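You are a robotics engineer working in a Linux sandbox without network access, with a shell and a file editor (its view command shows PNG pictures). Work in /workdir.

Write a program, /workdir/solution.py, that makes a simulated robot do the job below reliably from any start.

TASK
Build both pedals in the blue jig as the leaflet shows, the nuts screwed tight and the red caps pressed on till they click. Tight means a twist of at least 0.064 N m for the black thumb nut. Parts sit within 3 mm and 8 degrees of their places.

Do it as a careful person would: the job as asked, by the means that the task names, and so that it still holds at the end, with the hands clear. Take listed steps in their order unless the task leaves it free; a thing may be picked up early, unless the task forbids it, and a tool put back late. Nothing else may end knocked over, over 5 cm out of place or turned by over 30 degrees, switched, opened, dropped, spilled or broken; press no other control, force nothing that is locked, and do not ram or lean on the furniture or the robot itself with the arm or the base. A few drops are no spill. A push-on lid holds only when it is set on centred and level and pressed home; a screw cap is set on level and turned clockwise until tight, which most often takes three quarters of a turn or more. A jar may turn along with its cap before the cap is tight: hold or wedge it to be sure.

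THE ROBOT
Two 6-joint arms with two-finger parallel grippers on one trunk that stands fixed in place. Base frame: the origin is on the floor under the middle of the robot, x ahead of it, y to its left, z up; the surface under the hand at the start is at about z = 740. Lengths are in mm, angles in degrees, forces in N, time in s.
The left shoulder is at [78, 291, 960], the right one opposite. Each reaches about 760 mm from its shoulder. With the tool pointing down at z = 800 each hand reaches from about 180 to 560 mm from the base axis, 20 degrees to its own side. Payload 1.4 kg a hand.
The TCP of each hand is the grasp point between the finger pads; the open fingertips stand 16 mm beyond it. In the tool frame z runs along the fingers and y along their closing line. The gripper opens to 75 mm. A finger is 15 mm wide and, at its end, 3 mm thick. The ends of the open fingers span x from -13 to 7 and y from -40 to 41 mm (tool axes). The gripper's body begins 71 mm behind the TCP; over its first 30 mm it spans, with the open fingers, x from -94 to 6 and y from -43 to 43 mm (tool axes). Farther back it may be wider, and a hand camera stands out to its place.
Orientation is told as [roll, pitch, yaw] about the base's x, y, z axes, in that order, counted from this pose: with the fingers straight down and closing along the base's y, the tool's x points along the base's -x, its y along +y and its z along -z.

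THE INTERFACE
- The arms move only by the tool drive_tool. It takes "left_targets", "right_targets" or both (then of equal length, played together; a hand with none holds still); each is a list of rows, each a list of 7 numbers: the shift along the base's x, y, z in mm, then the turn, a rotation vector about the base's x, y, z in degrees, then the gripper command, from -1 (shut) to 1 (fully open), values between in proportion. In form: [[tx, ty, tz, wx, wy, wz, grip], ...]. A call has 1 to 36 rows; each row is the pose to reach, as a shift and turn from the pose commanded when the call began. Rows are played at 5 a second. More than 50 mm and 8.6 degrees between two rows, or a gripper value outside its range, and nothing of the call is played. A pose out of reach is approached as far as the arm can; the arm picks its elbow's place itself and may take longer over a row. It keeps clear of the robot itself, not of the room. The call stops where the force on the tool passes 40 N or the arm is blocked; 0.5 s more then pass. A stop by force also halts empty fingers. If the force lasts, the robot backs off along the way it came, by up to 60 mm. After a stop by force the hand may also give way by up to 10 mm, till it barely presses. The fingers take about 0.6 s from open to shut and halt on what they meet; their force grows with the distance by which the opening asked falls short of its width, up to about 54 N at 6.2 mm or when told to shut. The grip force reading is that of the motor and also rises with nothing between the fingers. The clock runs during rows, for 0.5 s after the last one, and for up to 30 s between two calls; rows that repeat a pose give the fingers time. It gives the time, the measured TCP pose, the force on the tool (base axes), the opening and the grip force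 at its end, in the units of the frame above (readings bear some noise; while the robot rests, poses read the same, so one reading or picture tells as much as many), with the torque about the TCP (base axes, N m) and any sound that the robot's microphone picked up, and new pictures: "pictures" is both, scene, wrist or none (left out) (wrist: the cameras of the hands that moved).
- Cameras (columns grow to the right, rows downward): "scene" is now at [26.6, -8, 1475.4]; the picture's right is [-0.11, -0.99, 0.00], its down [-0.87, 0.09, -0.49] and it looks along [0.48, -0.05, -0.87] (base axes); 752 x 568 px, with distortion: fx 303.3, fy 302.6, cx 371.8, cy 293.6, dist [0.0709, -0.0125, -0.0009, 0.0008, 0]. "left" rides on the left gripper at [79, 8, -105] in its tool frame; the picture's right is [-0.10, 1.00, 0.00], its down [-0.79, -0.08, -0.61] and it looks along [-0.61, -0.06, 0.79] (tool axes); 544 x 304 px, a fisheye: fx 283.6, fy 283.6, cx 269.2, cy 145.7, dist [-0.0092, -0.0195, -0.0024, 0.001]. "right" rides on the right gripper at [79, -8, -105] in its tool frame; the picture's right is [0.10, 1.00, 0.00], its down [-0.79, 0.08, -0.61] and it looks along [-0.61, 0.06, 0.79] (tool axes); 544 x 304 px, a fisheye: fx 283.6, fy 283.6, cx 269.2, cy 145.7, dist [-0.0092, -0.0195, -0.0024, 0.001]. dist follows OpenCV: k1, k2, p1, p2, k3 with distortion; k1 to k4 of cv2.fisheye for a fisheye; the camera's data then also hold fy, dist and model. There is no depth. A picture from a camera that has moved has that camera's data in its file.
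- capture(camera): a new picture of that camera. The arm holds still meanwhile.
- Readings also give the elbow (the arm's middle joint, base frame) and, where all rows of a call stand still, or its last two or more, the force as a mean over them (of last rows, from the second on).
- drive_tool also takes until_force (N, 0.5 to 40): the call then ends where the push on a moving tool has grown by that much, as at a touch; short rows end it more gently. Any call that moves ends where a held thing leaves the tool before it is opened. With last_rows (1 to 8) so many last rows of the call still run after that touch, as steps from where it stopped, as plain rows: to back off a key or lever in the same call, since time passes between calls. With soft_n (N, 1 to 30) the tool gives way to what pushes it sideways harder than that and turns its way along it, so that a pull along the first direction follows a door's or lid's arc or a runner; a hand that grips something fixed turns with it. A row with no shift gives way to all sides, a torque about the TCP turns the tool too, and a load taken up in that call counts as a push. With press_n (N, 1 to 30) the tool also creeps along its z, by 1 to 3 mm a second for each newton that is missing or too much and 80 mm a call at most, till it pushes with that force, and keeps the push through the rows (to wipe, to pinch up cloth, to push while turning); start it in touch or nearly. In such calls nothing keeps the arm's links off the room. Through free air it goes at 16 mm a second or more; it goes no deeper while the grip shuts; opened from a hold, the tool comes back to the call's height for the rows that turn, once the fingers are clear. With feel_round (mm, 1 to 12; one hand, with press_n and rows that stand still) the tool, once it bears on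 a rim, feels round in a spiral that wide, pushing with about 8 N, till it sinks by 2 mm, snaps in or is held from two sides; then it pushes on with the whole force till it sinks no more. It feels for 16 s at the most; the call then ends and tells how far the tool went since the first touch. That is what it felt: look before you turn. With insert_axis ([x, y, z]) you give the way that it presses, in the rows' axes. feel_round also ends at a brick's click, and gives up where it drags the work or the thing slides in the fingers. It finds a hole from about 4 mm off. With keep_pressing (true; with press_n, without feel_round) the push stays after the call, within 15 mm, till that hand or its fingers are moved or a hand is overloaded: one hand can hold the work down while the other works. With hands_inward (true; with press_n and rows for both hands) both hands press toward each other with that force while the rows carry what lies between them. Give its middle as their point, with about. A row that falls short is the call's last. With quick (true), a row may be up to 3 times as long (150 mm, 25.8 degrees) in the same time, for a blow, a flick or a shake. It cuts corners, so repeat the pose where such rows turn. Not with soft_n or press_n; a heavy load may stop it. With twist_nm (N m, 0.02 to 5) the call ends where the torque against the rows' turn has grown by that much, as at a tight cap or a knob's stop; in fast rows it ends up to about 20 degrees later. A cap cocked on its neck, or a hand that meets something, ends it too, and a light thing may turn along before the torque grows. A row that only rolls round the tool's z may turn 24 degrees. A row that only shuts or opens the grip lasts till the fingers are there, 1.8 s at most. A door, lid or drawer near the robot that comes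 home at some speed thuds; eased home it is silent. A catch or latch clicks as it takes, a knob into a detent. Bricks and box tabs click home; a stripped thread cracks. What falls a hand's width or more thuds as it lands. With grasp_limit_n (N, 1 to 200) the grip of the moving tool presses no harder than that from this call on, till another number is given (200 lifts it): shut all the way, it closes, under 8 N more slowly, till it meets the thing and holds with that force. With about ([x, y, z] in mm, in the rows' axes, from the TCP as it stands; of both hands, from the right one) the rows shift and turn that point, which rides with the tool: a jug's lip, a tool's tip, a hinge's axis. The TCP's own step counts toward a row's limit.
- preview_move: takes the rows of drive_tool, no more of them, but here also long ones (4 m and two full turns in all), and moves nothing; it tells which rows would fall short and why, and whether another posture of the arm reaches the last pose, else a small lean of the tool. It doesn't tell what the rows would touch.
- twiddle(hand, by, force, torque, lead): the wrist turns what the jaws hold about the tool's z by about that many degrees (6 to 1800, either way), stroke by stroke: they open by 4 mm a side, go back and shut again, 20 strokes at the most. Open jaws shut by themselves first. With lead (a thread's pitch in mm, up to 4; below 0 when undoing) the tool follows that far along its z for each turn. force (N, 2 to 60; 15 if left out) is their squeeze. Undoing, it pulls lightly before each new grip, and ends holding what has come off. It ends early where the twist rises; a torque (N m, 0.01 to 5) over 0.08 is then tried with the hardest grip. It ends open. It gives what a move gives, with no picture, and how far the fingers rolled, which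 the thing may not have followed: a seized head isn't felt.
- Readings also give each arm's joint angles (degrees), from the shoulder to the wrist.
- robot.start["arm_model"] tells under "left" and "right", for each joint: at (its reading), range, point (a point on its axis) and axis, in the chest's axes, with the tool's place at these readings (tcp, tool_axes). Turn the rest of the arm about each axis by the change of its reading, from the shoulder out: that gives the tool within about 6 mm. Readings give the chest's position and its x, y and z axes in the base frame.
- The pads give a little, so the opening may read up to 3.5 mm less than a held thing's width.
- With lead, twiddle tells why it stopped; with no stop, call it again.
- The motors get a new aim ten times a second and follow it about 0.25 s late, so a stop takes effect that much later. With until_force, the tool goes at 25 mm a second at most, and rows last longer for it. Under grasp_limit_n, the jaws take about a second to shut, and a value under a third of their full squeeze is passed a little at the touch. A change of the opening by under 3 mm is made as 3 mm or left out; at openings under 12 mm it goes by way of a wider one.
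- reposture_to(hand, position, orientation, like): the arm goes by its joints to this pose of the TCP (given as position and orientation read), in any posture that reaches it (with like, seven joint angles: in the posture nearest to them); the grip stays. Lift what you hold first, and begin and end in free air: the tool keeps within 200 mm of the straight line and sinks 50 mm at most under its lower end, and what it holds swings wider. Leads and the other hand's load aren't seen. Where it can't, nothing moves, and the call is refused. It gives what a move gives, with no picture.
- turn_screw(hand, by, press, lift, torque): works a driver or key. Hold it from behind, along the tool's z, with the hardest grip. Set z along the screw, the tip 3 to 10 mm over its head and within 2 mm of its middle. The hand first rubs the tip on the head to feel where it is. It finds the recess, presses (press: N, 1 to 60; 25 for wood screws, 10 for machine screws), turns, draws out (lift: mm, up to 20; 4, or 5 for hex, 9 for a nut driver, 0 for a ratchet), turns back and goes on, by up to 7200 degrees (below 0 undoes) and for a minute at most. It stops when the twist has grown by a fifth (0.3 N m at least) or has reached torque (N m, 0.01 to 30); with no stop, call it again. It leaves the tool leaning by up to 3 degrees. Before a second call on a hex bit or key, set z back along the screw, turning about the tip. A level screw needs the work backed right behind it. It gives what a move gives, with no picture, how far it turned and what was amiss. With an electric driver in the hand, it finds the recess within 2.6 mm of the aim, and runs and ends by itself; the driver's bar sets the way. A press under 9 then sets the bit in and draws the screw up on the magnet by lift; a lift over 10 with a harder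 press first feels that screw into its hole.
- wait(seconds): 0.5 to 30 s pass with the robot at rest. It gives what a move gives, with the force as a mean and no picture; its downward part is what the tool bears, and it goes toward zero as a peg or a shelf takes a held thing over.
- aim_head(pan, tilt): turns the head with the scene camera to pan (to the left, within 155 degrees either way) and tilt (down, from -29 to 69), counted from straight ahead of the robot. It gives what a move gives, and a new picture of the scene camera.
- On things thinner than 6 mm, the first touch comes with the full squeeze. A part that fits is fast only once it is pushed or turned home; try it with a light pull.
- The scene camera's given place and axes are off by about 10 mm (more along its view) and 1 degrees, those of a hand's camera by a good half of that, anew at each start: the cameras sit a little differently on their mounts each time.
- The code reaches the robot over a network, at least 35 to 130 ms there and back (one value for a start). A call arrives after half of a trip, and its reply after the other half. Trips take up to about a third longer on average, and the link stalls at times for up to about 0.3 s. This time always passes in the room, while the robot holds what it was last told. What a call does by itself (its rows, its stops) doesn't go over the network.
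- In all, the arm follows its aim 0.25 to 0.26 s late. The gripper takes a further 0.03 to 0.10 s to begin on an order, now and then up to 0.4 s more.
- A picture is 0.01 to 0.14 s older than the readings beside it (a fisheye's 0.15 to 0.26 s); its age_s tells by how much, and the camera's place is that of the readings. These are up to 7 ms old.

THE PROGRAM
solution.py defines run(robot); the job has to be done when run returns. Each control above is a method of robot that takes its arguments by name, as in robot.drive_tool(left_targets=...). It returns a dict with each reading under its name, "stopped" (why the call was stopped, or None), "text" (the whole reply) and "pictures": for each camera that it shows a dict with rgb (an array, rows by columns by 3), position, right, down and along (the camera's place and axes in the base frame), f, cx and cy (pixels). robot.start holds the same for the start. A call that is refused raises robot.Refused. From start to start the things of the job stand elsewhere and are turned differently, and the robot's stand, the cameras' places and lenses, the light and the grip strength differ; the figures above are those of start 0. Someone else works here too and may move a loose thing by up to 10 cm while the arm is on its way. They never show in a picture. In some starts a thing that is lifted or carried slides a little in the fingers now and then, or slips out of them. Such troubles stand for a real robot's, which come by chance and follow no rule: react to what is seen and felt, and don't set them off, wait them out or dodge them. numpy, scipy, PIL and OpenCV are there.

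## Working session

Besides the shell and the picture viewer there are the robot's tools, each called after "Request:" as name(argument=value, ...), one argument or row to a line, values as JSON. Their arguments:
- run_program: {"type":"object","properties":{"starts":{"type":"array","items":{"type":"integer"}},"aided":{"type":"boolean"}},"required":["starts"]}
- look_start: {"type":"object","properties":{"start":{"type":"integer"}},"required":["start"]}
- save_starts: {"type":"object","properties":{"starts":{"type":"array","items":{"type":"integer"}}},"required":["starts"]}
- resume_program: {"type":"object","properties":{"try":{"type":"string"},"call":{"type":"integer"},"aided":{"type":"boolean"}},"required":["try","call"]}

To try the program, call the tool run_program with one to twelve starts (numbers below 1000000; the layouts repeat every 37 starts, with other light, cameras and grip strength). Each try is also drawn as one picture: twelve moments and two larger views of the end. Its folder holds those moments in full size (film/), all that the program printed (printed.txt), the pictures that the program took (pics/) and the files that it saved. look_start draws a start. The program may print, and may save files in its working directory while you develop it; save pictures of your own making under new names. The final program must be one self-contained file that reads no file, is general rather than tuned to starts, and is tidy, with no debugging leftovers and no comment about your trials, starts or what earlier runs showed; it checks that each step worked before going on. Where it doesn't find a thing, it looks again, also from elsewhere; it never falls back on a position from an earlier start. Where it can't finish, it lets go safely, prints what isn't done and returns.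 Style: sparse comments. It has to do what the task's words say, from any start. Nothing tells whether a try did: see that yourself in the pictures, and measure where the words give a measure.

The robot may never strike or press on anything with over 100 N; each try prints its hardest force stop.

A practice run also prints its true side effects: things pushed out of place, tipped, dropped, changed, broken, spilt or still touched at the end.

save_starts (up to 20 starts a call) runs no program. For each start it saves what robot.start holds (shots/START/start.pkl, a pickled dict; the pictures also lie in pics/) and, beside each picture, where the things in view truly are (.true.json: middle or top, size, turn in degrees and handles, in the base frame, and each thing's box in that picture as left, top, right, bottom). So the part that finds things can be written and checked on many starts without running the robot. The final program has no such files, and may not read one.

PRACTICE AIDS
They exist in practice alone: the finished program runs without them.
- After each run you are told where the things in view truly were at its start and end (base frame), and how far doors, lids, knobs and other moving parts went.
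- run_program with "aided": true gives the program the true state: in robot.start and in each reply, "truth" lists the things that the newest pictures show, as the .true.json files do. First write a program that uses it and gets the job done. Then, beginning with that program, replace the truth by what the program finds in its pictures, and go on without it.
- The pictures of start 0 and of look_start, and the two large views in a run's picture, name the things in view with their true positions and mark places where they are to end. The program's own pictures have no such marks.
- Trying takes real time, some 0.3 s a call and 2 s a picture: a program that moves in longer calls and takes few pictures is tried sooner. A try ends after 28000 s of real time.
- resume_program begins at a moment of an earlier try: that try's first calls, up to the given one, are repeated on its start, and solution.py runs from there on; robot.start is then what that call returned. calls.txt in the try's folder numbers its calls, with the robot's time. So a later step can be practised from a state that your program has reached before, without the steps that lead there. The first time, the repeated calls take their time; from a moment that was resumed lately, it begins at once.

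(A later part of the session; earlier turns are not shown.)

```bash
cd /workdir; cat src/d_arm.py
```

```text
DOWN = np.diag([-1.0, 1.0, -1.0])
FULL_GAP = 75.0


class Trouble(Exception):
    """A step did not work."""


def attitude(heading, tilt):
    """Tool axes for fingers that point down, tilted toward the heading; the camera trails behind."""
    return turn(Z, heading) @ turn(Y, -tilt) @ DOWN


def spin(axis, angles, v):
    c, s = np.cos(angles)[:, None], np.sin(angles)[:, None]
    return v * c + np.cross(axis, v) * s + (v @ axis)[..., None] * axis * (1 - c)


def sweep(axis, a, b):
    return np.arctan2(np.cross(a, b) @ axis, (a * b).sum(-1) - (a @ axis) * (b @ axis))


def camera_pose(picture):
    return Pose(picture['position'], square(np.array([picture['right'], picture['down'], picture['along']]).T))


class Arm:
    """Kinematics in the base frame; joint angles are in radians."""

    def __init__(self, model, chest):
        moving = [k for k, (low, high) in enumerate(model['range']) if high > low]
        self.at, self.range = np.radians(model['at'])[moving], np.radians(model['range'])[moving]
        self.points, self.axes = chest @ np.array(model['point'])[moving], unit(np.array(model['axis'])[moving]) @ chest.R.T
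        self.tool = chest @ Pose(model['tcp'], square(np.array(model['tool_axes']).T))
        self.wrist = self.points[5] + self.axes[5] * ((self.points[4] - self.points[5]) @ self.axes[5])

    def forward(self, q):
        link, points, axes = Pose(), [], []
        for point, axis, change in zip(self.points, self.axes, q - self.at):
            points.append(link @ point)
            axes.append(link.R @ axis)
            link = link @ Pose().turned(rot(axis * change), point)
        return link @ self.tool, np.array(points), np.array(axes)

    def inverse(self, p, R):
        """Joint angles for many poses at once, and for each joint the degrees left to its limit."""
        a, P = self.axes, self.points
        G = R @ self.tool.R.T
        wrist = p + G @ (self.wrist - self.tool.p) - P[0]
        d0 = sweep(a[0], self.wrist - P[0], wrist)
        roll, side = spin(a[0], -d0, G @ a[5]), spin(a[0], -d0, G @ a[4])
        u, v = a[1] @ a[5], a[1] @ np.cross(a[4], a[5])
        d4 = np.arcsin(np.clip(roll @ a[1] * np.sign(v) / np.hypot(u, v), -1, 1)) - np.arctan(u / v)
        pitch = sweep(a[1], spin(a[4], d4, a[5]), roll)
        d5 = sweep(a[5], a[4], spin(a[4], -d4, spin(a[1], -pitch, side)))
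        span = P[0] + spin(a[0], -d0, wrist) - spin(a[1], pitch, self.wrist - P[3]) - P[1]
        upper, fore = P[2] - P[1], P[3] - P[2]
        lengths = np.linalg.norm(upper) * np.linalg.norm(fore)
        bend = np.arccos(np.clip(((span * span).sum(1) - upper @ upper - fore @ fore) / (2 * lengths), -1, 1))
        bent = sweep(a[1], upper, fore)
        d2 = np.sign(bent) * bend - bent
        d1 = sweep(a[1], upper + spin(a[1], d2, fore), span)
        q = wrap(self.at + np.c_[d0, d1, d2, pitch - d1 - d2, d4, d5] - self.range.mean(1), 2 * np.pi) + self.range.mean(1)
        room = np.degrees(np.minimum(q - self.range[:, 0], self.range[:, 1] - q))
        room[:, 2] = np.minimum(room[:, 2], np.degrees(bend) - 18)
        room[:, 0] = np.minimum(room[:, 0], (np.hypot(wrist[:, 0], wrist[:, 1]) - 90) / 3)
        return q, room

    def joints(self, pose):
        return self.inverse(pose.p[None], pose.R[None])[0][0]


class Hand:
    """One arm. A Kalman filter, fed by pictures, tells how the true pose differs from the one that the motors read."""

    SPREADS = np.r_[np.radians([1.2, 1.2, 1.2, 2, 2, 2, 0, 0.08, 0.12, 0.5, 0.5, 0, 0, 0, 0, 0.3, 0.3, 0, 0.08]),
                    8, 8, 8, np.radians([0.5, 0.5, 1, 0.12, 0.12, 0.2, 0.35, 0.3, 0.25])]
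    BACKLASH = np.radians(0.15)
    STIFFNESS = np.array([450, 450, 370, 150, 150, 150]) * 1000.0  # N mm per radian

    def __init__(self, cell, side):
        self.cell, self.robot, self.side = cell, cell.robot, side
        start = self.robot.start
        self.arm = Arm(start['arm_model'][side], Pose(start['chest position'], square(np.array(start['chest axes']).T)))
        self.x, self.P = np.zeros(len(self.SPREADS)), np.diag(self.SPREADS ** 2)
        self.x[18] = self.BACKLASH
        self.q, self.slack, self.load, self.parked = None, 0.0, None, False
        self.hear(start)
        self.sent, self.opening = self.read, FULL_GAP
        self.lens = self.mount = self.read.inv() @ camera_pose(start['pictures'][side])
        self.shapes = {}

    def hear(self, reply):
        roll, pitch, yaw = reply[self.side + '_orientation']
        self.gap, self.force = reply[self.side + '_finger_gap'], np.array(reply[self.side + '_contact_force'])
        self.note(Pose(reply[self.side + '_position'], turn(Z, yaw) @ turn(Y, pitch) @ turn(X, roll) @ DOWN))

    def note(self, read):
        q = self.arm.joints(read)
        if self.q is not None:
            self.slack = float(np.clip(self.slack + (q - self.q)[0] / max(self.x[18], self.BACKLASH / 3), -1, 1))
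            keep = np.ones(len(self.x))
            keep[-6:] = 0.9 * np.exp(-np.abs(q - self.q) / np.radians(12))
            self.x, self.P = self.x * keep, self.P * np.outer(keep, keep) + np.diag((1 - keep ** 2) * self.SPREADS ** 2)
        self.read, self.q = read, q

    def effects(self, q, slack):
        """How joint offsets, sag, backlash, the board's place and free play each move the tool."""
        tool, points, axes = self.arm.forward(q)
        J = np.vstack([np.cross(axes, tool.p - points).T, axes.T])
        masses = [((points[1] + points[2]) / 2, 12, 2), ((points[2] + points[3]) / 2, 10, 3), (points[3], 4, 3),
                  (points[5], 4, 5), ((points[5] + tool.p) / 2, 6, 6)]
        torque = sum(weight / 1000 * (np.cross(at - points, -Z) * axes).sum(1) * (np.arange(6) < carriers)
                     for at, weight, carriers in masses)
        return np.hstack([J, J * (torque - (0, 9, 4.5, 0.3, 0, 0)), J * np.tanh(torque / 0.1), -J[:, :1] * slack,
                          lever(tool.p - self.cell.base.p), J])

    @property
    def pose(self):
        return self.cell.base.inv() @ self.read.moved(self.effects(self.q, self.slack) @ self.x)

    @property
    def lag(self):
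        return (self.read.p - self.sent.p) @ self.cell.base.R

    def doubt(self):
        H = both(self.cell.base.R.T) @ self.effects(self.q, self.slack)
        return H, H @ self.P @ H.T + spread(0.25, 0.08)

    def learn(self, pose, cov):
        H, S = self.doubt()
        K = self.P @ H.T @ np.linalg.inv(S)
        self.x = self.x + K @ pose.minus(self.pose)
        self.P = self.P - K @ (S - cov) @ K.T
        self.P = (self.P + self.P.T) / 2

    def aims(self, poses, loose):
        """The readings at which the hand truly has these poses; if loose, the base motor stands in the middle of its play."""
        slack, error, aims = self.slack, self.effects(self.q, self.slack) @ self.x, []
        link = self.q[0] - slack * self.x[18]
        for pose in poses:
            true = self.cell.base @ pose
            for k in range(3):
                q = self.arm.joints(true.moved(-error))
                if k == 1:
                    change = q[0] - slack * self.x[18] - link
                    link += change
                    slack = 0.0 if loose else np.sign(change) if abs(change) > np.radians(0.03) else 0.6 * slack
                error = self.effects(q, slack) @ self.x
            aims.append(true.moved(-error))
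        return aims

    def pressing(self, pose, force):
        """The pose to ask for so that the soft arm, held up at this pose, presses straight down with that force."""
        tool, points, axes = self.arm.forward(self.arm.joints(self.cell.base @ pose))
        J = both(self.cell.base.R.T) @ np.vstack([np.cross(axes, tool.p - points).T, axes.T])
        return pose.moved(-force * J @ (J[2] / self.STIFFNESS))

    def drive(self, poses, gap=None, pace=25.0, trim=0.0, dwell=1, loose=False, **options):
        """Goes through these true poses, `pace` mm a row. `trim` is the share of the arm's lag that is made up for."""
        self.opening = self.opening if gap is None else gap
        self.parked = False
        origin = self.sent.moved(trim * self.read.minus(self.sent))
        rows, last = [], origin
        for aim in self.aims(poses, loose) or [origin]:
            step = aim.minus(last)
            count = int(max(np.linalg.norm(step[:3]) / pace, np.degrees(np.linalg.norm(step[3:])) / 6.5)) + 1
            rows += [last.moved(step * (k + 1) / count) for k in range(count)]
            last = aim
        rows += [last] * dwell
        grip = float(np.clip(2 * self.opening / FULL_GAP - 1, -1, 1))
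        for k in range(0, len(rows), 36):
            steps = [row.minus(origin) for row in rows[k:k + 36]]
            targets = [[*map(float, np.r_[step[:3], np.degrees(step[3:])]), grip] for step in steps]
            reply = self.robot.drive_tool(**{self.side + '_targets': targets}, **options)
            self.hear(reply)
            origin = rows[k:k + 36][-1]
            self.sent = self.read if reply['stopped'] or 'press_n' in options else origin
            if reply['stopped']:
                break
        return reply

    def reach(self, p, R):
        """For poses in the board's frame: joint angles, and a cost that is endless out of reach."""
        q, room = self.arm.inverse(self.cell.base @ p, self.cell.base.R @ R)
        return q, np.where(room.min(1) > 6, (np.maximum(0, 1 - room / 28) ** 2).sum(1) * 3, np.inf)

    def shape(self, gap):
        gap = round(gap)
        if gap not in self.shapes:
            self.shapes[gap] = Bulk(hand_solids(gap, self.lens))
        return self.shapes[gap]

    def fingers(self):
        fingers = Thing('fingers', finger_solids(self.gap))
        fingers.hand, fingers.trusted = self, False
        return fingers

    def view(self):
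        picture = self.robot.capture(camera=self.side)['pictures'][self.side]
        view = View(picture, self.pose, self.mount, self.doubt()[1], self)
        view.riders = [self.fingers()]
        return view

    def calibrate(self, picture):
        """Finds where the camera truly sits from the outline of the open fingers."""
        view = View(picture, Pose(), self.mount, None, self)
        fingers = self.fingers()
        fingers.cov, fingers.trusted = spread(5, 0.35), True
        backdrop = Thing('backdrop', [box((-3000, 3000), (-3000, 3000), (60, 70), OTHER, False)])
        search(view, [fingers, backdrop], fingers, bright=True)
        found = fit([view], [fingers], [fingers], reaches=(5, 3, 2, 2), start=[Pose()], noise=0.4)
        if found > 0.5:
            self.mount = fingers.pose.inv() @ self.mount
        return found
```

```bash
cd /workdir; cat src/e_plan.py src/f_cell.py
```

```text
SPARE = 4.5  # room between an open finger and the part
SYMMETRY = {'spindle': 60, 'body': 180, 'reflector': 180}


class Bulk:
    """Convex blocks that move together."""

    def __init__(self, blocks):
        self.blocks = blocks
        most = max(len(block.planes) for block in blocks)
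        self.planes = np.stack([np.resize(block.planes, (most, 4)) for block in blocks], 1).astype(np.float32)
        self.skin = np.vstack([block.skin(15) for block in blocks] + [block.corners for block in blocks])

    def carrying(self, thing, pose):
        corners = [(x, y, z) for x, y, z in itertools.product(*zip(thing.skin.min(0), thing.skin.max(0)))]
        return Bulk(self.blocks + [Block(pose @ corners, OTHER)])


class Room:
    """What a hand must keep clear of."""

    def __init__(self, things):
        self.points = np.vstack([where(thing) @ thing.skin for thing in things])
        self.slabs = [(where(thing), solid) for thing in things for solid in thing.solids if solid.radius > 100]

    def clearance(self, pose, bulk, most=20.0):
        skin = pose @ bulk.skin
        near = self.points[((self.points > skin.min(0) - most) & (self.points < skin.max(0) + most)).all(1)]
        gaps = [solid.distance(at.local(skin)).min() for at, solid in self.slabs]
        if len(near):
            local = np.vstack([pose.local(near).T, np.ones(len(near))]).astype(np.float32)
            gaps.append((bulk.planes @ local).max(0).min())
        return float(min(most, *gaps))


class Grip:
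    """The tool's pose in a part's frame when it holds the part at a point, `depth` along the fingers."""

    def __init__(self, point, R, width, depth, cost):
        self.pose = Pose(point - R @ (0.3, 0, depth), R)
        self.point, self.width, self.cost = np.array(point, float), width, cost
        self.opening = min(FULL_GAP, width + 2 * SPARE)


def grips_for(kind):
    upright, around = range(-55, 56, 5), range(-140, 141, 10)
    if kind in RINGS:
        _, r, _, h, _ = RINGS[kind]
        corner = lambda tilt: 6 * abs(np.sin(np.radians(tilt)))
        return [Grip(Z * h / 2, attitude(0, t), 2 * r, np.clip(14 - (h / 2 + below - corner(t)) / np.cos(np.radians(t)), 5, most), cost)
                for t in upright for below, most, cost in ((3, 10, 0), (-1.3, 13, 3))]
    if kind == 'spindle':
        return [Grip(Z * z, attitude(a, t), width, 5, cost) for a in range(0, 60, 10) for t in upright
                for z, width, cost in ((60, 8.9, 0), (98, 6.9, 0.7))]
    if kind == 'reflector':
        return [Grip(Z * 53, attitude(a, t), width, 8, cost) for t in upright for a, width, cost in ((0, 6.6, 0), (90, 13.7, 0.5))]
    if kind == 'cap':
        return [Grip(Z * z, attitude(0, t), 26, depth, cost) for t in range(-140, 141, 5)
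                for z, depth, cost in ((15, 5, 0), (15, 9, 0.7))]
    grips = [Grip(Z * 71, attitude(a, t), 25.8, depth, cost) for a in range(0, 180, 15) for t in (upright if a % 90 else around)
             for depth, cost in ((7, 0), (10, 0.7))]
    grips += [Grip(Z * z, attitude(0, t), 20.2, 8, 0.3) for z in (24, 36, 46) for t in around if abs(t) > 35]
    grips += [Grip((0, y, 56), attitude(90, t), 19.3, 6, 1.5) for y in (-36.6, 36.6) for t in around]
    return grips + [Grip((0, y, 34.9), turn(X, 90) @ attitude(0, t), 61.8, 7, 2) for y in (-36.6, 36.6) for t in range(0, 360, 15)]


GRIPS = {kind: grips_for(kind) for kind in SHAPES}


class Stop:
    """A place where a part is taken or left: it moves upright over `rise`, and is let go at one of the heights in `drops`."""

    def __init__(self, pose, rise, drops=(0.0,), cost=0.0):
        self.pose, self.rise, self.drops, self.cost = pose, rise, drops, cost


class Leg:
    """One carry: which hand, which grip, and the part's pose at both ends."""

    def __init__(self, hand, grip, source, stop, target, drop, cost):
        self.hand, self.grip, self.source, self.stop, self.target, self.drop, self.cost = hand, grip, source, stop, target, drop, cost


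def awkwardness(R):
    """A hand sees best, and sags least, when it points down with a slight tilt."""
    tilt = np.degrees(np.arctan2(-R[:, 2, 0], -R[:, 2, 2])) - 12
    return (tilt / np.where(tilt > 0, 24, 40)) ** 2 + 12 * R[:, 2, 1] ** 2


class Router:
    """Finds the cheapest carries that take a part to a goal, setting it down on the way where one grip cannot do."""

    def __init__(self, cell, thing, others, start, goals, spots=(), banned=()):
        self.thing, self.room, self.stops = thing, Room(others), [start, *goals, *spots]
        self.goals = 1 + len(goals)
        self.grips = GRIPS[thing.kind]
        self.hands = cell.hands
        self.turns = [Pose(R=turn(Z, a)) for a in range(0, 360, SYMMETRY.get(thing.kind, 15))]
        if thing.kind in RINGS or thing.kind == 'reflector':
            self.turns += [spun @ Pose(Z * thing.skin[:, 2].max(), turn(X, 180)) for spun in self.turns]
        self.own = Room([Thing(thing.kind, thing.solids)]) if thing.kind in ('body', 'spindle') else None
        held = [[spun @ grip.pose for spun in self.turns] for grip in self.grips]
        p, R = np.array([[h.p for h in row] for row in held]), np.array([[h.R for h in row] for row in held])
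        self.cost = np.full((len(self.stops), len(self.hands)) + p.shape[:2], np.inf)
        for n, stop in enumerate(self.stops):
            at, axes = stop.pose @ p, stop.pose.R @ R
            usable = (axes[..., 2, 2] < -0.55) & (np.abs(axes[..., 2, 1]) < 0.4)
            at, axes = at[usable], axes[usable]
            for h, hand in enumerate(self.hands):
                low, high = (hand.reach(at + Z * z, axes)[1] for z in (stop.drops[0], stop.rise + 12))
                self.cost[n, h][usable] = awkwardness(axes) + (low + high) / 2 + stop.cost
        for hand, grip in banned:
            self.cost[0, self.hands.index(hand), [g for g, other in enumerate(self.grips) if alike(grip, other)]] += 4
        self.cost = (self.cost + np.array([grip.cost for grip in self.grips])[:, None] / 2).reshape(len(self.stops), -1, len(self.turns))
        self.best, self.checked = self.cost.min(2), {}

    def parts(self, n, k, s):
        return self.stops[n], self.hands[k // len(self.grips)], self.grips[k % len(self.grips)], self.stops[n].pose @ self.turns[s]

    def check(self, n, k, s):
        stop, hand, grip, pose = self.parts(n, k, s)
        bulk, tool = hand.shape(grip.opening), pose @ grip.pose
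        if self.own and self.own.clearance(grip.pose, bulk) < 1.5:
            self.cost[:, k] = self.best[:, k] = np.inf
            return
        penalty = np.inf
        for drop in stop.drops:
            gap = self.room.clearance(tool.shifted(Z * drop), bulk)
            if gap > (0.8 if drop == stop.drops[-1] else 2.0):
                above = min(self.room.clearance(tool.shifted(Z * z), bulk) for z in np.arange(drop + 8, stop.rise + 35, 16))
                if above > 2:
                    penalty = 1.5 * (1 - min(gap, 5) / 5) ** 2 + 2 * (1 - min(above, 10) / 10) ** 2 + 0.04 * (drop - stop.drops[0])
                break
        self.checked[n, k, s] = drop
        self.cost[n, k, s] += penalty
        self.best[n, k] = self.cost[n, k].min()

    def cheapest(self, most_legs):
        value, trail, best = self.best[0], [], (np.inf, [])
        for _ in range(most_legs):
            total = value + self.best
            via, arrival = total.argmin(1), total.min(1)
            n = 1 + int(arrival[1:self.goals].argmin())
            if arrival[n] < best[0]:
                chain = [(n, via[n])]
                for came, origin in reversed(trail):
                    m = origin[chain[-1][1]]
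                    chain += [(m, chain[-1][1]), (m, came[m])]
                best = arrival[n], [(0, chain[-1][1])] + chain[::-1]
            if len(self.stops) == self.goals:
                break
            onward = (arrival[:, None] + self.best + 3)[self.goals:]
            trail.append((via, onward.argmin(0) + self.goals))
            value = onward.min(0)
        return best

    def legs(self, most_legs=1):
        for _ in range(6000):
            cost, chain = self.cheapest(most_legs)
            chain = [(n, k, int(self.cost[n, k].argmin())) for n, k in chain]
            unchecked = [key for key in chain if key not in self.checked]
            if not unchecked:
                return [Leg(*self.parts(*a)[1:], self.stops[b[0]], self.parts(*b)[3], self.checked[b], cost)
                        for a, b in zip(chain[::2], chain[1::2])]
            for key in unchecked:
                self.check(*key)
        return []


def alike(a, b):
    difference = a.pose.minus(b.pose)
    return np.linalg.norm(a.point - b.point) < 5 and np.degrees(np.linalg.norm(difference[3:])) < 18


def free_path(hand, goal, room, bulk):
    """Poses that lead to the goal clear of the room: up, across by the joints, and down."""
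    start, base = hand.pose, hand.cell.base.inv()
    ends = []
    for pose in (start, goal):
        least = min(room.clearance(pose, bulk), 3) - 0.5
        lifts = [pose]
        for z in range(15, 181, 15):
            lifted = pose.shifted(Z * z)
            if np.isinf(hand.reach(lifted.p[None], lifted.R[None])[1][0]) or room.clearance(lifted, bulk) < least:
                break
            lifts.append(lifted)
        ends.append(lifts)
    options = [(15 * (i + j) + 4 * bulge, i, j, bulge) for i in (0, 2, 4, 7, 10, 12) for j in (0, 2, 4, 7, 10, 12) for bulge in (0, 15, 30, 50)]
    options = sorted({(c, min(i, len(ends[0]) - 1), min(j, len(ends[1]) - 1), b) for c, i, j, b in options})
    for margin in (14, 7):
        tried = set()
        for _, i, j, bulge in options:
            if (i, j, bulge) in tried:
                continue
            tried.add((i, j, bulge))
            a, b = ends[0][i], ends[1][j]
            qa, qb = (hand.reach(pose.p[None], pose.R[None])[0][0] for pose in (a, b))
            count = int(max(np.linalg.norm(a.p - b.p) / 12, np.degrees(np.abs(qa - qb).max()) / 4, bulge / 1.2)) + 1
            floors = [room.clearance(pose, bulk) - 0.5 for pose in (a, b)]
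            path = {}
            for k in sorted(range(1, count), key=lambda k: -(k & -k)):
                t = k / count
                q = qa + t * (qb - qa) - np.radians(bulge) * np.sin(np.pi * t) * np.eye(6)[1]
                pose = path[k] = base @ hand.arm.forward(q)[0]
                needed = min(margin, *(floor + 0.2 * np.linalg.norm(pose.p - end.p) for floor, end in zip(floors, (a, b))))
                if q[1] < hand.arm.range[1, 0] + 0.2 or room.clearance(pose, bulk) < needed:
                    break
            else:
                return [a] * (2 if i else 0) + [path[k] for k in range(2, count - 1, 2)] + [b] * (2 if j else 0) + [goal]
    raise Trouble('no free way for the %s hand' % hand.side)


class Cell:
    """The workplace as the robot knows it."""

    def __init__(self, robot):
        self.robot = robot
        self.base = Pose((350, 0, TABLE_HEIGHT + THICKNESS))
        self.hands = [Hand(self, side) for side in ('left', 'right')]
        self.board = Thing('board', board_solids())
        self.table = Thing('table', [box((-130, 520), (-700, 700), (-60, -THICKNESS), OTHER, False)])
        self.shelf = Thing('shelf', [box((-150, 146), (-480, 480), (TABLE_HEIGHT + 60, TABLE_HEIGHT + 146), FINGER, False)])
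        self.parts = [Thing(kind, SHAPES[kind], Pose(place), spread((0.3, 0.3, 0.2), 0.6)) for kind, place in HOMES]
        self.ghosts = []

    def settle(self, base):
        self.base = base
        self.shelf.pose = base.inv()

    def scene(self):
        return [self.board] + self.parts

    def obstacles(self, *but):
        return [self.board, self.table, self.shelf] + [p for p in self.parts if p not in but and p.hand is None] + self.ghosts

    def park(self, hand):
        if not hand.parked:
            side = np.sign(hand.arm.points[0, 1])
            self.travel(hand, self.base.inv() @ Pose((250, 460 * side, TABLE_HEIGHT + 250), attitude(20 * side, 10)), FULL_GAP)
            hand.parked = True

    def travel(self, hand, goal, gap=None):
        """Takes a hand through free air to a pose; the fingers go to `gap` on the way."""
        bulk = hand.shape(hand.opening if hand.load is None else max(hand.gap, 0))
        if hand.load is not None:
            bulk = bulk.carrying(hand.load, hand.load.pose)
        elif gap is not None:
            bulk = Bulk(bulk.blocks + hand.shape(gap).blocks) if abs(gap - hand.opening) > 1 else bulk
        room = Room(self.obstacles())
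        if gap is not None and hand.load is None and room.clearance(hand.pose, bulk) < 2:
            self.travel(hand, goal)
            reply = hand.drive([goal], gap, dwell=3)
        else:
            reply = hand.drive(free_path(hand, goal, room, bulk), gap, pace=30)
        if not reply['stopped'] and 4.5 < np.linalg.norm(hand.lag) < 15:
            reply = hand.drive([goal], trim=0.7)
        if reply['stopped'] or np.linalg.norm(hand.pose.p - goal.p) > 15:
            raise Trouble('the %s hand did not get through: %s' % (hand.side, reply['stopped']))

    def look(self, hand, *free, learn=True):
        """Takes a picture, and corrects from it the hand's pose and those of the given things."""
        view, scene = hand.view(), self.scene()
        items = [view, *free]
        expected, poses, cov = view.pose, [item.pose for item in items], view.cov
        start, results = [expected] + [thing.rest for thing in free], []
        for widen in (0, 1):
            view.cov = cov + widen * spread(8, 1.5) + (not learn) * spread(1, 0.3)
            for item, pose in zip(items, poses):
                item.pose = pose
            if np.sqrt(np.trace(view.cov[:3, :3])) > 3.5:
                search(view, scene + view.riders, view, only=[t for t in scene if t.trusted and t.hand is None])
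            balance(view, scene)
            fit([view], scene, items, reaches=(6, 3, 2), start=start)
            results.append((self.board.found - 0.1 * widen, [item.pose for item in items]))
            if self.board.found > 0.65:
                break
        if len(results) > 1 and results[0][0] > results[1][0]:
            view.cov, widen = cov, 0
            for item, pose in zip(items, results[0][1]):
                item.pose = pose
            fit([view], scene, items, reaches=(2,), start=start)
        note('look', hand, view, expected, self.board.found, free, poses[1:]) #DEV
        view.good = self.board.found > 0.5 and self.board.shown > 25
        if view.good and learn:
            hand.P[19:22, 19:22] += widen * 25 * np.eye(3)
            hand.learn(view.pose, view.fitted + spread(0.2, 0.06) / 2)
        return view
```

```bash
cd /workdir; cat src/g_find.py src/h_work.py; cat dev/hooks.py; cat mk.sh
```

```text
AREA = np.array([(-125, -410), (390, 410)])
ON_END, ON_BACK, ON_SIDE, INVERTED = np.eye(3), turn(Y, 90), turn(X, 90), turn(X, 180)
RESTS = {'body': (ON_END, ON_BACK, ON_SIDE, INVERTED), 'cap': (ON_END, ON_BACK, INVERTED), 'spindle': (ON_END, turn(Y, 93)),
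         'reflector': (ON_END, ON_BACK, ON_SIDE), **{kind: (ON_END, ON_BACK) for kind in RINGS}}
LOOKS = {'spindle': (MIRROR, STEEL), 'seal': (GREEN,), 'large bearing': (STEEL, DARK), 'body': (ALLOY,),
         'small bearing': (STEEL, ROSE), 'bush': (BRASS,), 'nut': (BLACK,), 'cap': (RED,), 'reflector': (AMBER,)}


def unlikeness(colour, stuffs):
    """Squared distance of tints from the shades that these stuffs take on."""
    misses = []
    for stuff in stuffs:
        lit, shaded = tint(COLOURS[stuff])
        hue = 0.055 + 0.09 * np.linalg.norm(lit[1:]) ** 1.5
        tolerance = np.array([0.4, hue, 1.2 * hue])
        offset, way = (colour - shaded) / tolerance, (lit - shaded) / tolerance
        share = np.clip(offset @ way / (way @ way + 1e-6), -0.2, 1.2)
        misses.append(((offset - share[..., None] * way) ** 2).sum(-1))
    return np.min(misses, 0)


def within(points, margin=0.0):
    return ((points[..., :2] > AREA[0] - margin) & (points[..., :2] < AREA[1] + margin)).all(-1)


def floor_at(point):
    return 0.0 if BOARD_X[0] < point[0] < BOARD_X[1] and BOARD_Y[0] < point[1] < BOARD_Y[1] else -THICKNESS


def evidence(view, known, kind):
    """For each pixel: does it show a thing of this kind (1) or not (-1)? Where something known may hide one, 0."""
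    uv = np.stack(np.meshgrid(*(np.arange(0.5, n, 2) for n in view.size)), -1)
    near = view.inside(uv) & within(view.at_height(uv, 0), 90)
    stuff = np.full(near.shape, FINGER)
    stuff[near] = trace(view, known + view.riders, view.rays(uv[near]))[2]
    twins = unlikeness(tint(COLOURS), LOOKS[kind]).min(1) < 10
    twins[[OTHER, WOOD, MAT]], twins[FINGER] = False, True
    hidden, doubtful = (cv2.resize(cv2.dilate(mask.astype(np.uint8), np.ones((grow, grow))), view.rgb.shape[1::-1]) > 0
                        for mask, grow in ((~np.isin(stuff, (OTHER, WOOD, MAT, BLUE)), 1), (twins[stuff], 3)))
    colour = tint(cv2.GaussianBlur(view.image, (0, 0), 0.6)) - view.cast
    votes = np.tanh((np.minimum(unlikeness(colour, (WOOD, MAT)), 14) - unlikeness(colour, LOOKS[kind])) / 5)
    return np.where(doubtful, 0, np.where(hidden, np.maximum(votes, 0), votes)).astype(np.float32)


class Silhouette:
    """A kind of part as convex pieces, to be matched with the evidence of some views."""

    def __init__(self, kind, views, votes):
        pieces, a = [], np.radians(np.arange(0, 360, 30))
        for solid in SHAPES[kind]:
            if isinstance(solid, Block):
                pieces.append(solid.corners)
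            else:
                pieces += [np.vstack([np.c_[r * np.cos(a), r * np.sin(a), z + 0 * a] for r, z in solid.profile[k:k + 2]])
                           for k in np.flatnonzero(solid.z1 > solid.z0)]
        self.points, self.cuts = np.vstack(pieces), np.cumsum([len(piece) for piece in pieces])[:-1]
        self.middle = (self.points.min(0) + self.points.max(0)) / 2
        self.radius = np.linalg.norm(self.points - self.middle, axis=1).max()
        self.kind, self.views, self.votes = kind, views, votes

    def resting(self, place, R, floor):
        offsets = (self.points - self.middle) @ R.T
        return Pose(np.r_[place[:2], floor - offsets[:, 2].min()] - R @ self.middle, R)

    def draw(self, view, pose):
        """A patch that adds up the evidence inside the outline, less that just around it; and its corner in the picture."""
        uv = view.project(pose @ self.points)
        corner = np.floor(uv.min(0)).astype(int) - 5
        mask = np.zeros(np.minimum(np.ceil(uv.max(0)).astype(int) - corner + 6, 500)[::-1], np.uint8)
        for piece in np.split(np.round((uv - corner) * 16).astype(np.int32), self.cuts):
            cv2.fillConvexPoly(mask, cv2.convexHull(piece), 1, 8, 4)
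        return mask, corner

    def scale(self, view, pose):
        return (np.linalg.norm(pose @ self.middle - view.camera.p) / view.f[0] / self.radius) ** 2 * (1 if view.fisheye else 0.4)

    def score(self, pose):
        total = 0.0
        for view, votes in zip(self.views, self.votes):
            mask, corner = self.draw(view, pose)
            total += float((patch(votes, corner, mask.shape[::-1]) * mask).sum()) * self.scale(view, pose)
        return total

    def guesses(self, place, reach):
        """For each way of resting, the best place nearby; best first."""
        steps = np.linspace(-reach, reach, 31)
        shifts = np.stack(np.meshgrid(steps, steps, [0.0]), -1).reshape(-1, 3)
        floors = {floor_at(place + self.radius * d) for d in (X, -X, Y, -Y)}
        found = []
        for rest, floor in itertools.product(RESTS[self.kind], floors):
            upright = abs(rest[2, 2]) > 0.9
            for yaw in range(0, SYMMETRY.get(self.kind, 1) if upright else 360, 6 if self.kind == 'spindle' else 12):
                pose, total = self.resting(place, turn(Z, yaw) @ rest, floor), 0.0
                for view, votes in zip(self.views, self.votes):
                    mask, corner = self.draw(view, pose)
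                    moves = view.project(pose @ self.middle + shifts) - view.project(pose @ self.middle)
                    wide = int(min(np.abs(moves).max(), 150)) + 2
                    sums = cv2.matchTemplate(patch(votes, corner - wide, np.add(mask.shape[::-1], 2 * wide)), mask.astype(np.float32), cv2.TM_CCORR)
                    total = total + sample(sums, moves + wide)[:, 0] * self.scale(view, pose)
                found.append((total.max(), pose.shifted(shifts[total.argmax()])))
        return sorted(found, key=lambda guess: -guess[0])

    def climb(self, pose):
        rng, score = np.random.default_rng(0), self.score(pose)
        for size in np.geomspace(1, 0.15, 260):
            step = rng.standard_normal(6) * (rng.random(6) < 0.5) * size * (2.5, 2.5, 2.5, 0.1, 0.1, 0.1)
            other = pose.turned(rot(step[3:]), pose @ self.middle).shifted(step[:3])
            better = self.score(other)
            if better > score:
                pose, score = other, better
        return score, pose


def patch(image, corner, size):
    out = np.zeros(size[::-1], np.float32)
    low, high = np.maximum(corner, 0), np.minimum(np.add(corner, size), image.shape[::-1])
    if (high > low).all():
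        out[low[1] - corner[1]:high[1] - corner[1], low[0] - corner[0]:high[0] - corner[0]] = image[low[1]:high[1], low[0]:high[0]]
    return out


def sightings(view, votes, kind):
    """Places where a view shows something of about the right colour and size; likeliest first."""
    shape = Silhouette(kind, [], [])
    height = min(shape.middle[2], 25) - 6
    ground = np.stack(np.meshgrid(*(np.arange(a - 80, b + 80, 2.0) for a, b in AREA.T), [height], indexing='ij'), -1)[:, :, 0]
    uv = view.project(ground)
    flat = np.maximum(sample(votes, uv)[..., 0], 0) * view.inside(uv)
    size = min(shape.radius, 40) / 2
    peaks = cv2.GaussianBlur(flat, (0, 0), 0.6 * size) - 1.3 * cv2.GaussianBlur(flat, (0, 0), 1.6 * size)
    tops = np.argwhere((peaks == cv2.dilate(peaks, np.ones((2 * int(size) + 3,) * 2))) & (peaks > 0.03) & within(ground))
    return sorted(((float(peaks[i, j]), ground[i, j]) for i, j in tops), key=lambda top: -top[0])


def find_board(cell, picture):
    """The board's pose in the base frame, from the blue jig and then all edges; None where it does not show."""
    given = camera_pose(picture)
    view = View(picture, given)
    blue = cv2.morphologyEx((tint(view.image)[..., 1:] < (-0.25, -0.15)).all(2).astype(np.uint8), cv2.MORPH_CLOSE, np.ones((5, 5)))
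    count, labels, stats, _ = cv2.connectedComponentsWithStats(blue)
    for k in 1 + np.argsort(-stats[1:, cv2.CC_STAT_AREA])[:4]:
        points = view.at_height(np.argwhere(labels == k)[:, ::-1], TABLE_HEIGHT + THICKNESS + JIG_TOP - 4)[:, :2]
        middle, sides, yaw = cv2.minAreaRect(points.astype(np.float32))
        if 170 < max(sides) < 300 and min(sides) < 130:
            base = Pose((*middle, TABLE_HEIGHT + THICKNESS), turn(Z, wrap(yaw + 90 * (sides[0] > sides[1]), 180))) @ Pose(-X * JIG_X)
            seen = View(picture, base.inv() @ given, cov=hinged(base.local(given.p) * -1 + X * JIG_X, (12, 12, 15), (1.5, 1.5, 2.5)))
            search(seen, [cell.board], seen)
            balance(seen, [cell.board])
            fit([seen], cell.scene(), [seen], reaches=(5, 3, 2, 2))
            if cell.board.found > 0.45:
                R = turn(Z, (given @ seen.pose.inv()).yaw)
                return Pose((*(given.p - R @ seen.pose.p)[:2], TABLE_HEIGHT + THICKNESS), R), seen
    return None, None


SQUEEZE = {'seal': 14, 'cap': 22}
GRIP_FORCE = 30
HOPS = [(0, 0), (0, 0), (0.7, 0), (-0.7, 0), (0, 0.6), (0, -0.6), (1.4, 0), (-1.4, 0), (0.7, 0.6), (-0.7, -0.6), (2.2, 0), (-2.2, 0)]
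TOES = np.array([(6.3, 0, 15.1), (-5.7, 0, 15.1)])


def ground_axes(hand):
    """Level directions away from the shoulder and across."""
    away = unit((hand.pose.p - hand.cell.base.local(hand.arm.points[0])) * (1, 1, 0))
    return np.array([away, np.cross(Z, away)])


def line_up(cell, hand, goal, free, tolerance, tries=4):
    """Looks and corrects till the tool stands at goal(). Only the way across is trimmed finely: the arm does not hold the other."""
    for k in range(tries):
        cell.look(hand, *free)
        miss = hand.pose.minus(goal())
        away, across = ground_axes(hand) @ miss[:3]
        say('    miss %.1f %.1f %.1f' % (away, across, miss[2]), f1(np.degrees(miss[3:])), st(hand)) #DEV
        if abs(across) < tolerance and abs(away) < tolerance + 1.2 and np.degrees(np.linalg.norm(miss[3:5])) < 1.5 or k == tries - 1:
            break
        hand.drive([goal()], pace=1.2 if np.linalg.norm(miss[:3]) < 5 else 4, trim=0.25)


def blocked(hand):
    return hand.lag[2] > 2.2 and hand.force[2] > 3


def pick(cell, thing, leg):
    hand, grip = leg.hand, leg.grip
    held = thing.pose.inv() @ leg.source @ grip.pose
    cell.travel(hand, (thing.pose @ held).shifted(Z * 30), grip.opening)
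    cell.look(hand, thing)
    hand.drive([(thing.pose @ held).shifted(Z * z) for z in (22, 0)], pace=7, dwell=2)
    line_up(cell, hand, lambda: thing.pose @ held, [thing], 1.0, 3)
    r = hand.drive([hand.pose], 0, dwell=6, loose=True, grasp_limit_n=SQUEEZE.get(thing.kind, GRIP_FORCE))
    say('  shut', st(hand, r)) #DEV
    cell.look(hand, thing)
    pose = hand.pose.inv() @ thing.pose @ held @ grip.pose.inv()
    thing.put(pose, hinged(pose.R @ grip.point, (0.5, 0.3, 0.5), (1, 2, 1.5)), hand)
    hand.load = thing
    hand.drive([hand.pose.shifted(Z * (16 if thing.kind in RINGS else 24))], pace=7, loose=True)
    cell.look(hand, thing)
    thing.rest = thing.pose


def tool_for(thing, target, like):
    """The tool's pose that brings the held thing to the target; a round thing keeps the hand as near to `like` as it can."""
    if thing.kind in SYMMETRY:
        return target @ thing.pose.inv()
    R = swing(like.R @ thing.pose.axis, target.axis) @ like.R
    return Pose(target.p - R @ thing.pose.p, R)


def lower(cell, thing, leg, seat, marks, guides=()):
    """Lowers the held thing onto seat(), past marks (height, tolerance); where it lands on an edge it is lifted and aimed anew."""
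    hand, offset = leg.hand, np.zeros(3)
    like = leg.target @ leg.grip.pose

    def tool(height):
        return tool_for(thing, seat().shifted(seat().axis * height + offset), like)

    cell.travel(hand, tool(marks[0][0] + 10))
    hand.drive([tool(marks[0][0])], pace=4)
    hops, k, height, tolerance = iter(HOPS[1:]), 1, *marks[0]
    while k < len(marks):
        if tolerance:
            line_up(cell, hand, lambda: tool(height), [thing, *guides], tolerance)
        far = height - marks[k][0] > 15
        hand.drive([tool(marks[k][0])], pace=8 if far else 2, dwell=1 if far else 2, loose=True)
        reached = (where(thing).p - seat().p)[2]
        say('  to %.0f at %.1f' % (marks[k][0], reached), f1(ground_axes(hand) @ (hand.pose.p - tool(reached).p)), st(hand)) #DEV
        if not blocked(hand):
            offset, (height, tolerance), k = 0 * offset, marks[k], k + 1
            continue
        hop = next(hops, None)
        height, tolerance = reached + 5, 0.35
        hand.drive([hand.pose.shifted(Z * 9)], pace=5, dwell=0, loose=True)
        if hop is None:
            raise Trouble('the %s does not go on' % thing.kind)
        offset = np.array(hop) @ ground_axes(hand)
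        hand.drive([tool(height)], pace=1.5)


def let_go(cell, thing, leg, pose, cov, rise):
    hand = leg.hand
    r = hand.drive([], leg.grip.opening, dwell=4)
    say('  open', st(hand, r)) #DEV
    thing.put(pose, cov)
    hand.load = None
    hand.drive([hand.pose.shifted(Z * rise)], pace=10, loose=True)


def toe_pose(point, R):
    """The tool's pose that puts the lowest corner of the fingertips at a point."""
    return Pose(point - R @ TOES[(TOES @ R[2]).argmin()], R)
import pickle, time as _time
LOG=[]; _T0=_time.time()
def f1(v): return '['+' '.join('%.1f'%a for a in np.ravel(v))+']'
def f6(e): return f1(e[:3])+f1(np.degrees(e[3:]))
def say(*a): print(*a,flush=True)
def note(tag,hand,view,expected,found,free,poses):
    n=len(LOG); cell=hand.cell
    rec=dict(n=n,side=hand.side,rgb=view.rgb,lens=(view.f,view.c,view.dist,view.fisheye),pose=(view.pose.p,view.pose.R),expected=(expected.p,expected.R),mount=(view.mount.p,view.mount.R),cov=view.cov,gap=hand.gap,
        read=(hand.read.p,hand.read.R),q=hand.q,slack=hand.slack,base=(cell.base.p,cell.base.R),found=found,
        edges=(view.edges.uv.astype('f2'),view.miss.astype('f2'),view.weight.astype('f2')),uv=view.edges.uv.astype('f4'),
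        parts=[(t.kind,t.pose.p,t.pose.R,t.hand is not None,t.trusted,t in free,t.cov,poses[free.index(t)].p if t in free else None,poses[free.index(t)].R if t in free else None) for t in cell.parts])
    LOG.append(n); pickle.dump(rec,open('look_%03d.pkl'%n,'wb'))
    say('  #%d %s %d %.2f e%s'%(n,hand.side[0],len(view.miss),found,f6(view.pose.minus(expected))),*['| %s %d %.2f d%s'%(t.kind,t.shown,t.found,f6(t.pose.minus(p))) for t,p in zip(free,poses)])
def cheat(cell):
    truth=cell.robot.start['truth']
    O=np.mean([t['centre'] for t in truth if t['name']=='large pedal bearing'],0); O[2]=752
    cell.settle(Pose(O))
    for t in truth:
        if t['name']=='pedal body': cell.parts.append(Thing('body',SHAPES['body'],Pose(np.array(t['centre'])-O-Z*40,turn(Z,t['yaw']+90)),spread(.7,.7)))
class Counted:
    def __init__(s,robot,n=0,start=None): s._r=robot; s.time=0; s.n=n; s.start=start or robot.start; s.Refused=robot.Refused
    def __getattr__(s,name):
        f=getattr(s._r,name)
        def call(**k):
            s.n+=1; s.last=f(**k); s.time=s.last.get('time',s.time)
            with open('replies.pkl','ab') as o: pickle.dump((s.n,name,k,{a:b for a,b in s.last.items() if a not in('pictures',)}),o)
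            return s.last
        return call
import io as _io, sys as _sys
class _P(pickle.Pickler):
    def persistent_id(s,o):
        if isinstance(o,Counted): return ('robot',)
        if isinstance(o,type) and globals().get(o.__name__) is o: return ('class',o.__name__)
        if isinstance(o,list):
            for k,v in SHAPES.items():
                if o is v: return ('shape',k)
    def reducer_override(s,o):
        if isinstance(o,(Block,Turned)): o.outlines={}
        if isinstance(o,Hand): o.shapes={}
        return NotImplemented
def checkpoint(c,extra=None):
    n=c.robot.n
    with open('state_%03d.pkl'%n,'wb') as f: _P(f).dump((n,len(LOG),c,extra))
    say('== checkpoint',n,'t %.0f'%c.robot.time,'real %.0f'%(_time.time()-_T0))
def restore(robot):
    import base64,zlib
    r=Counted(robot)
    class U(pickle.Unpickler):
        def persistent_load(s,p): return r if p[0]=='robot' else globals()[p[1]] if p[0]=='class' else SHAPES[p[1]]
    r.n,k,c,extra=U(_io.BytesIO(zlib.decompress(base64.b64decode(STATE)))).load()
    LOG.extend(range(k)); r.last=robot.start
    c.board=Thing('board',board_solids())
    for p in c.parts: p.skin=Thing(p.kind,p.solids).skin
    return c,extra
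def hd(R): return round(np.degrees(np.arctan2(-R[0,1],R[1,1]))),round(np.degrees(np.arctan2(-R[2,0],-R[2,2])))
def st(hand,r=None): return 'gap %.1f F%s lag%s %s'%(hand.gap,f1(hand.force),f1(hand.lag),(r['stopped'] or '') if r else '')+(' '.join(l for l in r['text'].split('\n') if 'sound' in l or 'hear' in l) if r else '')
def say(*a):
    with open('log.txt','a') as f: print(*a,file=f)
#!/bin/bash
# mk.sh [dev|final] [main file] [state file]
cd /workdir
if [ "$1" = final ]; then cat src/[a-z]_*.py | grep -v '#DEV' > solution.py
else cat src/[a-y]_*.py dev/hooks.py ${2:-src/z_run.py} > solution.py
 if [ -n "$3" ]; then python3 -c "import zlib,base64,sys; print('STATE=%r'%base64.b64encode(zlib.compress(open('$3','rb').read())))" >> solution.py; else echo "STATE=None" >> solution.py; fi
fi
python3 -m py_compile solution.py && wc -l solution.py
```

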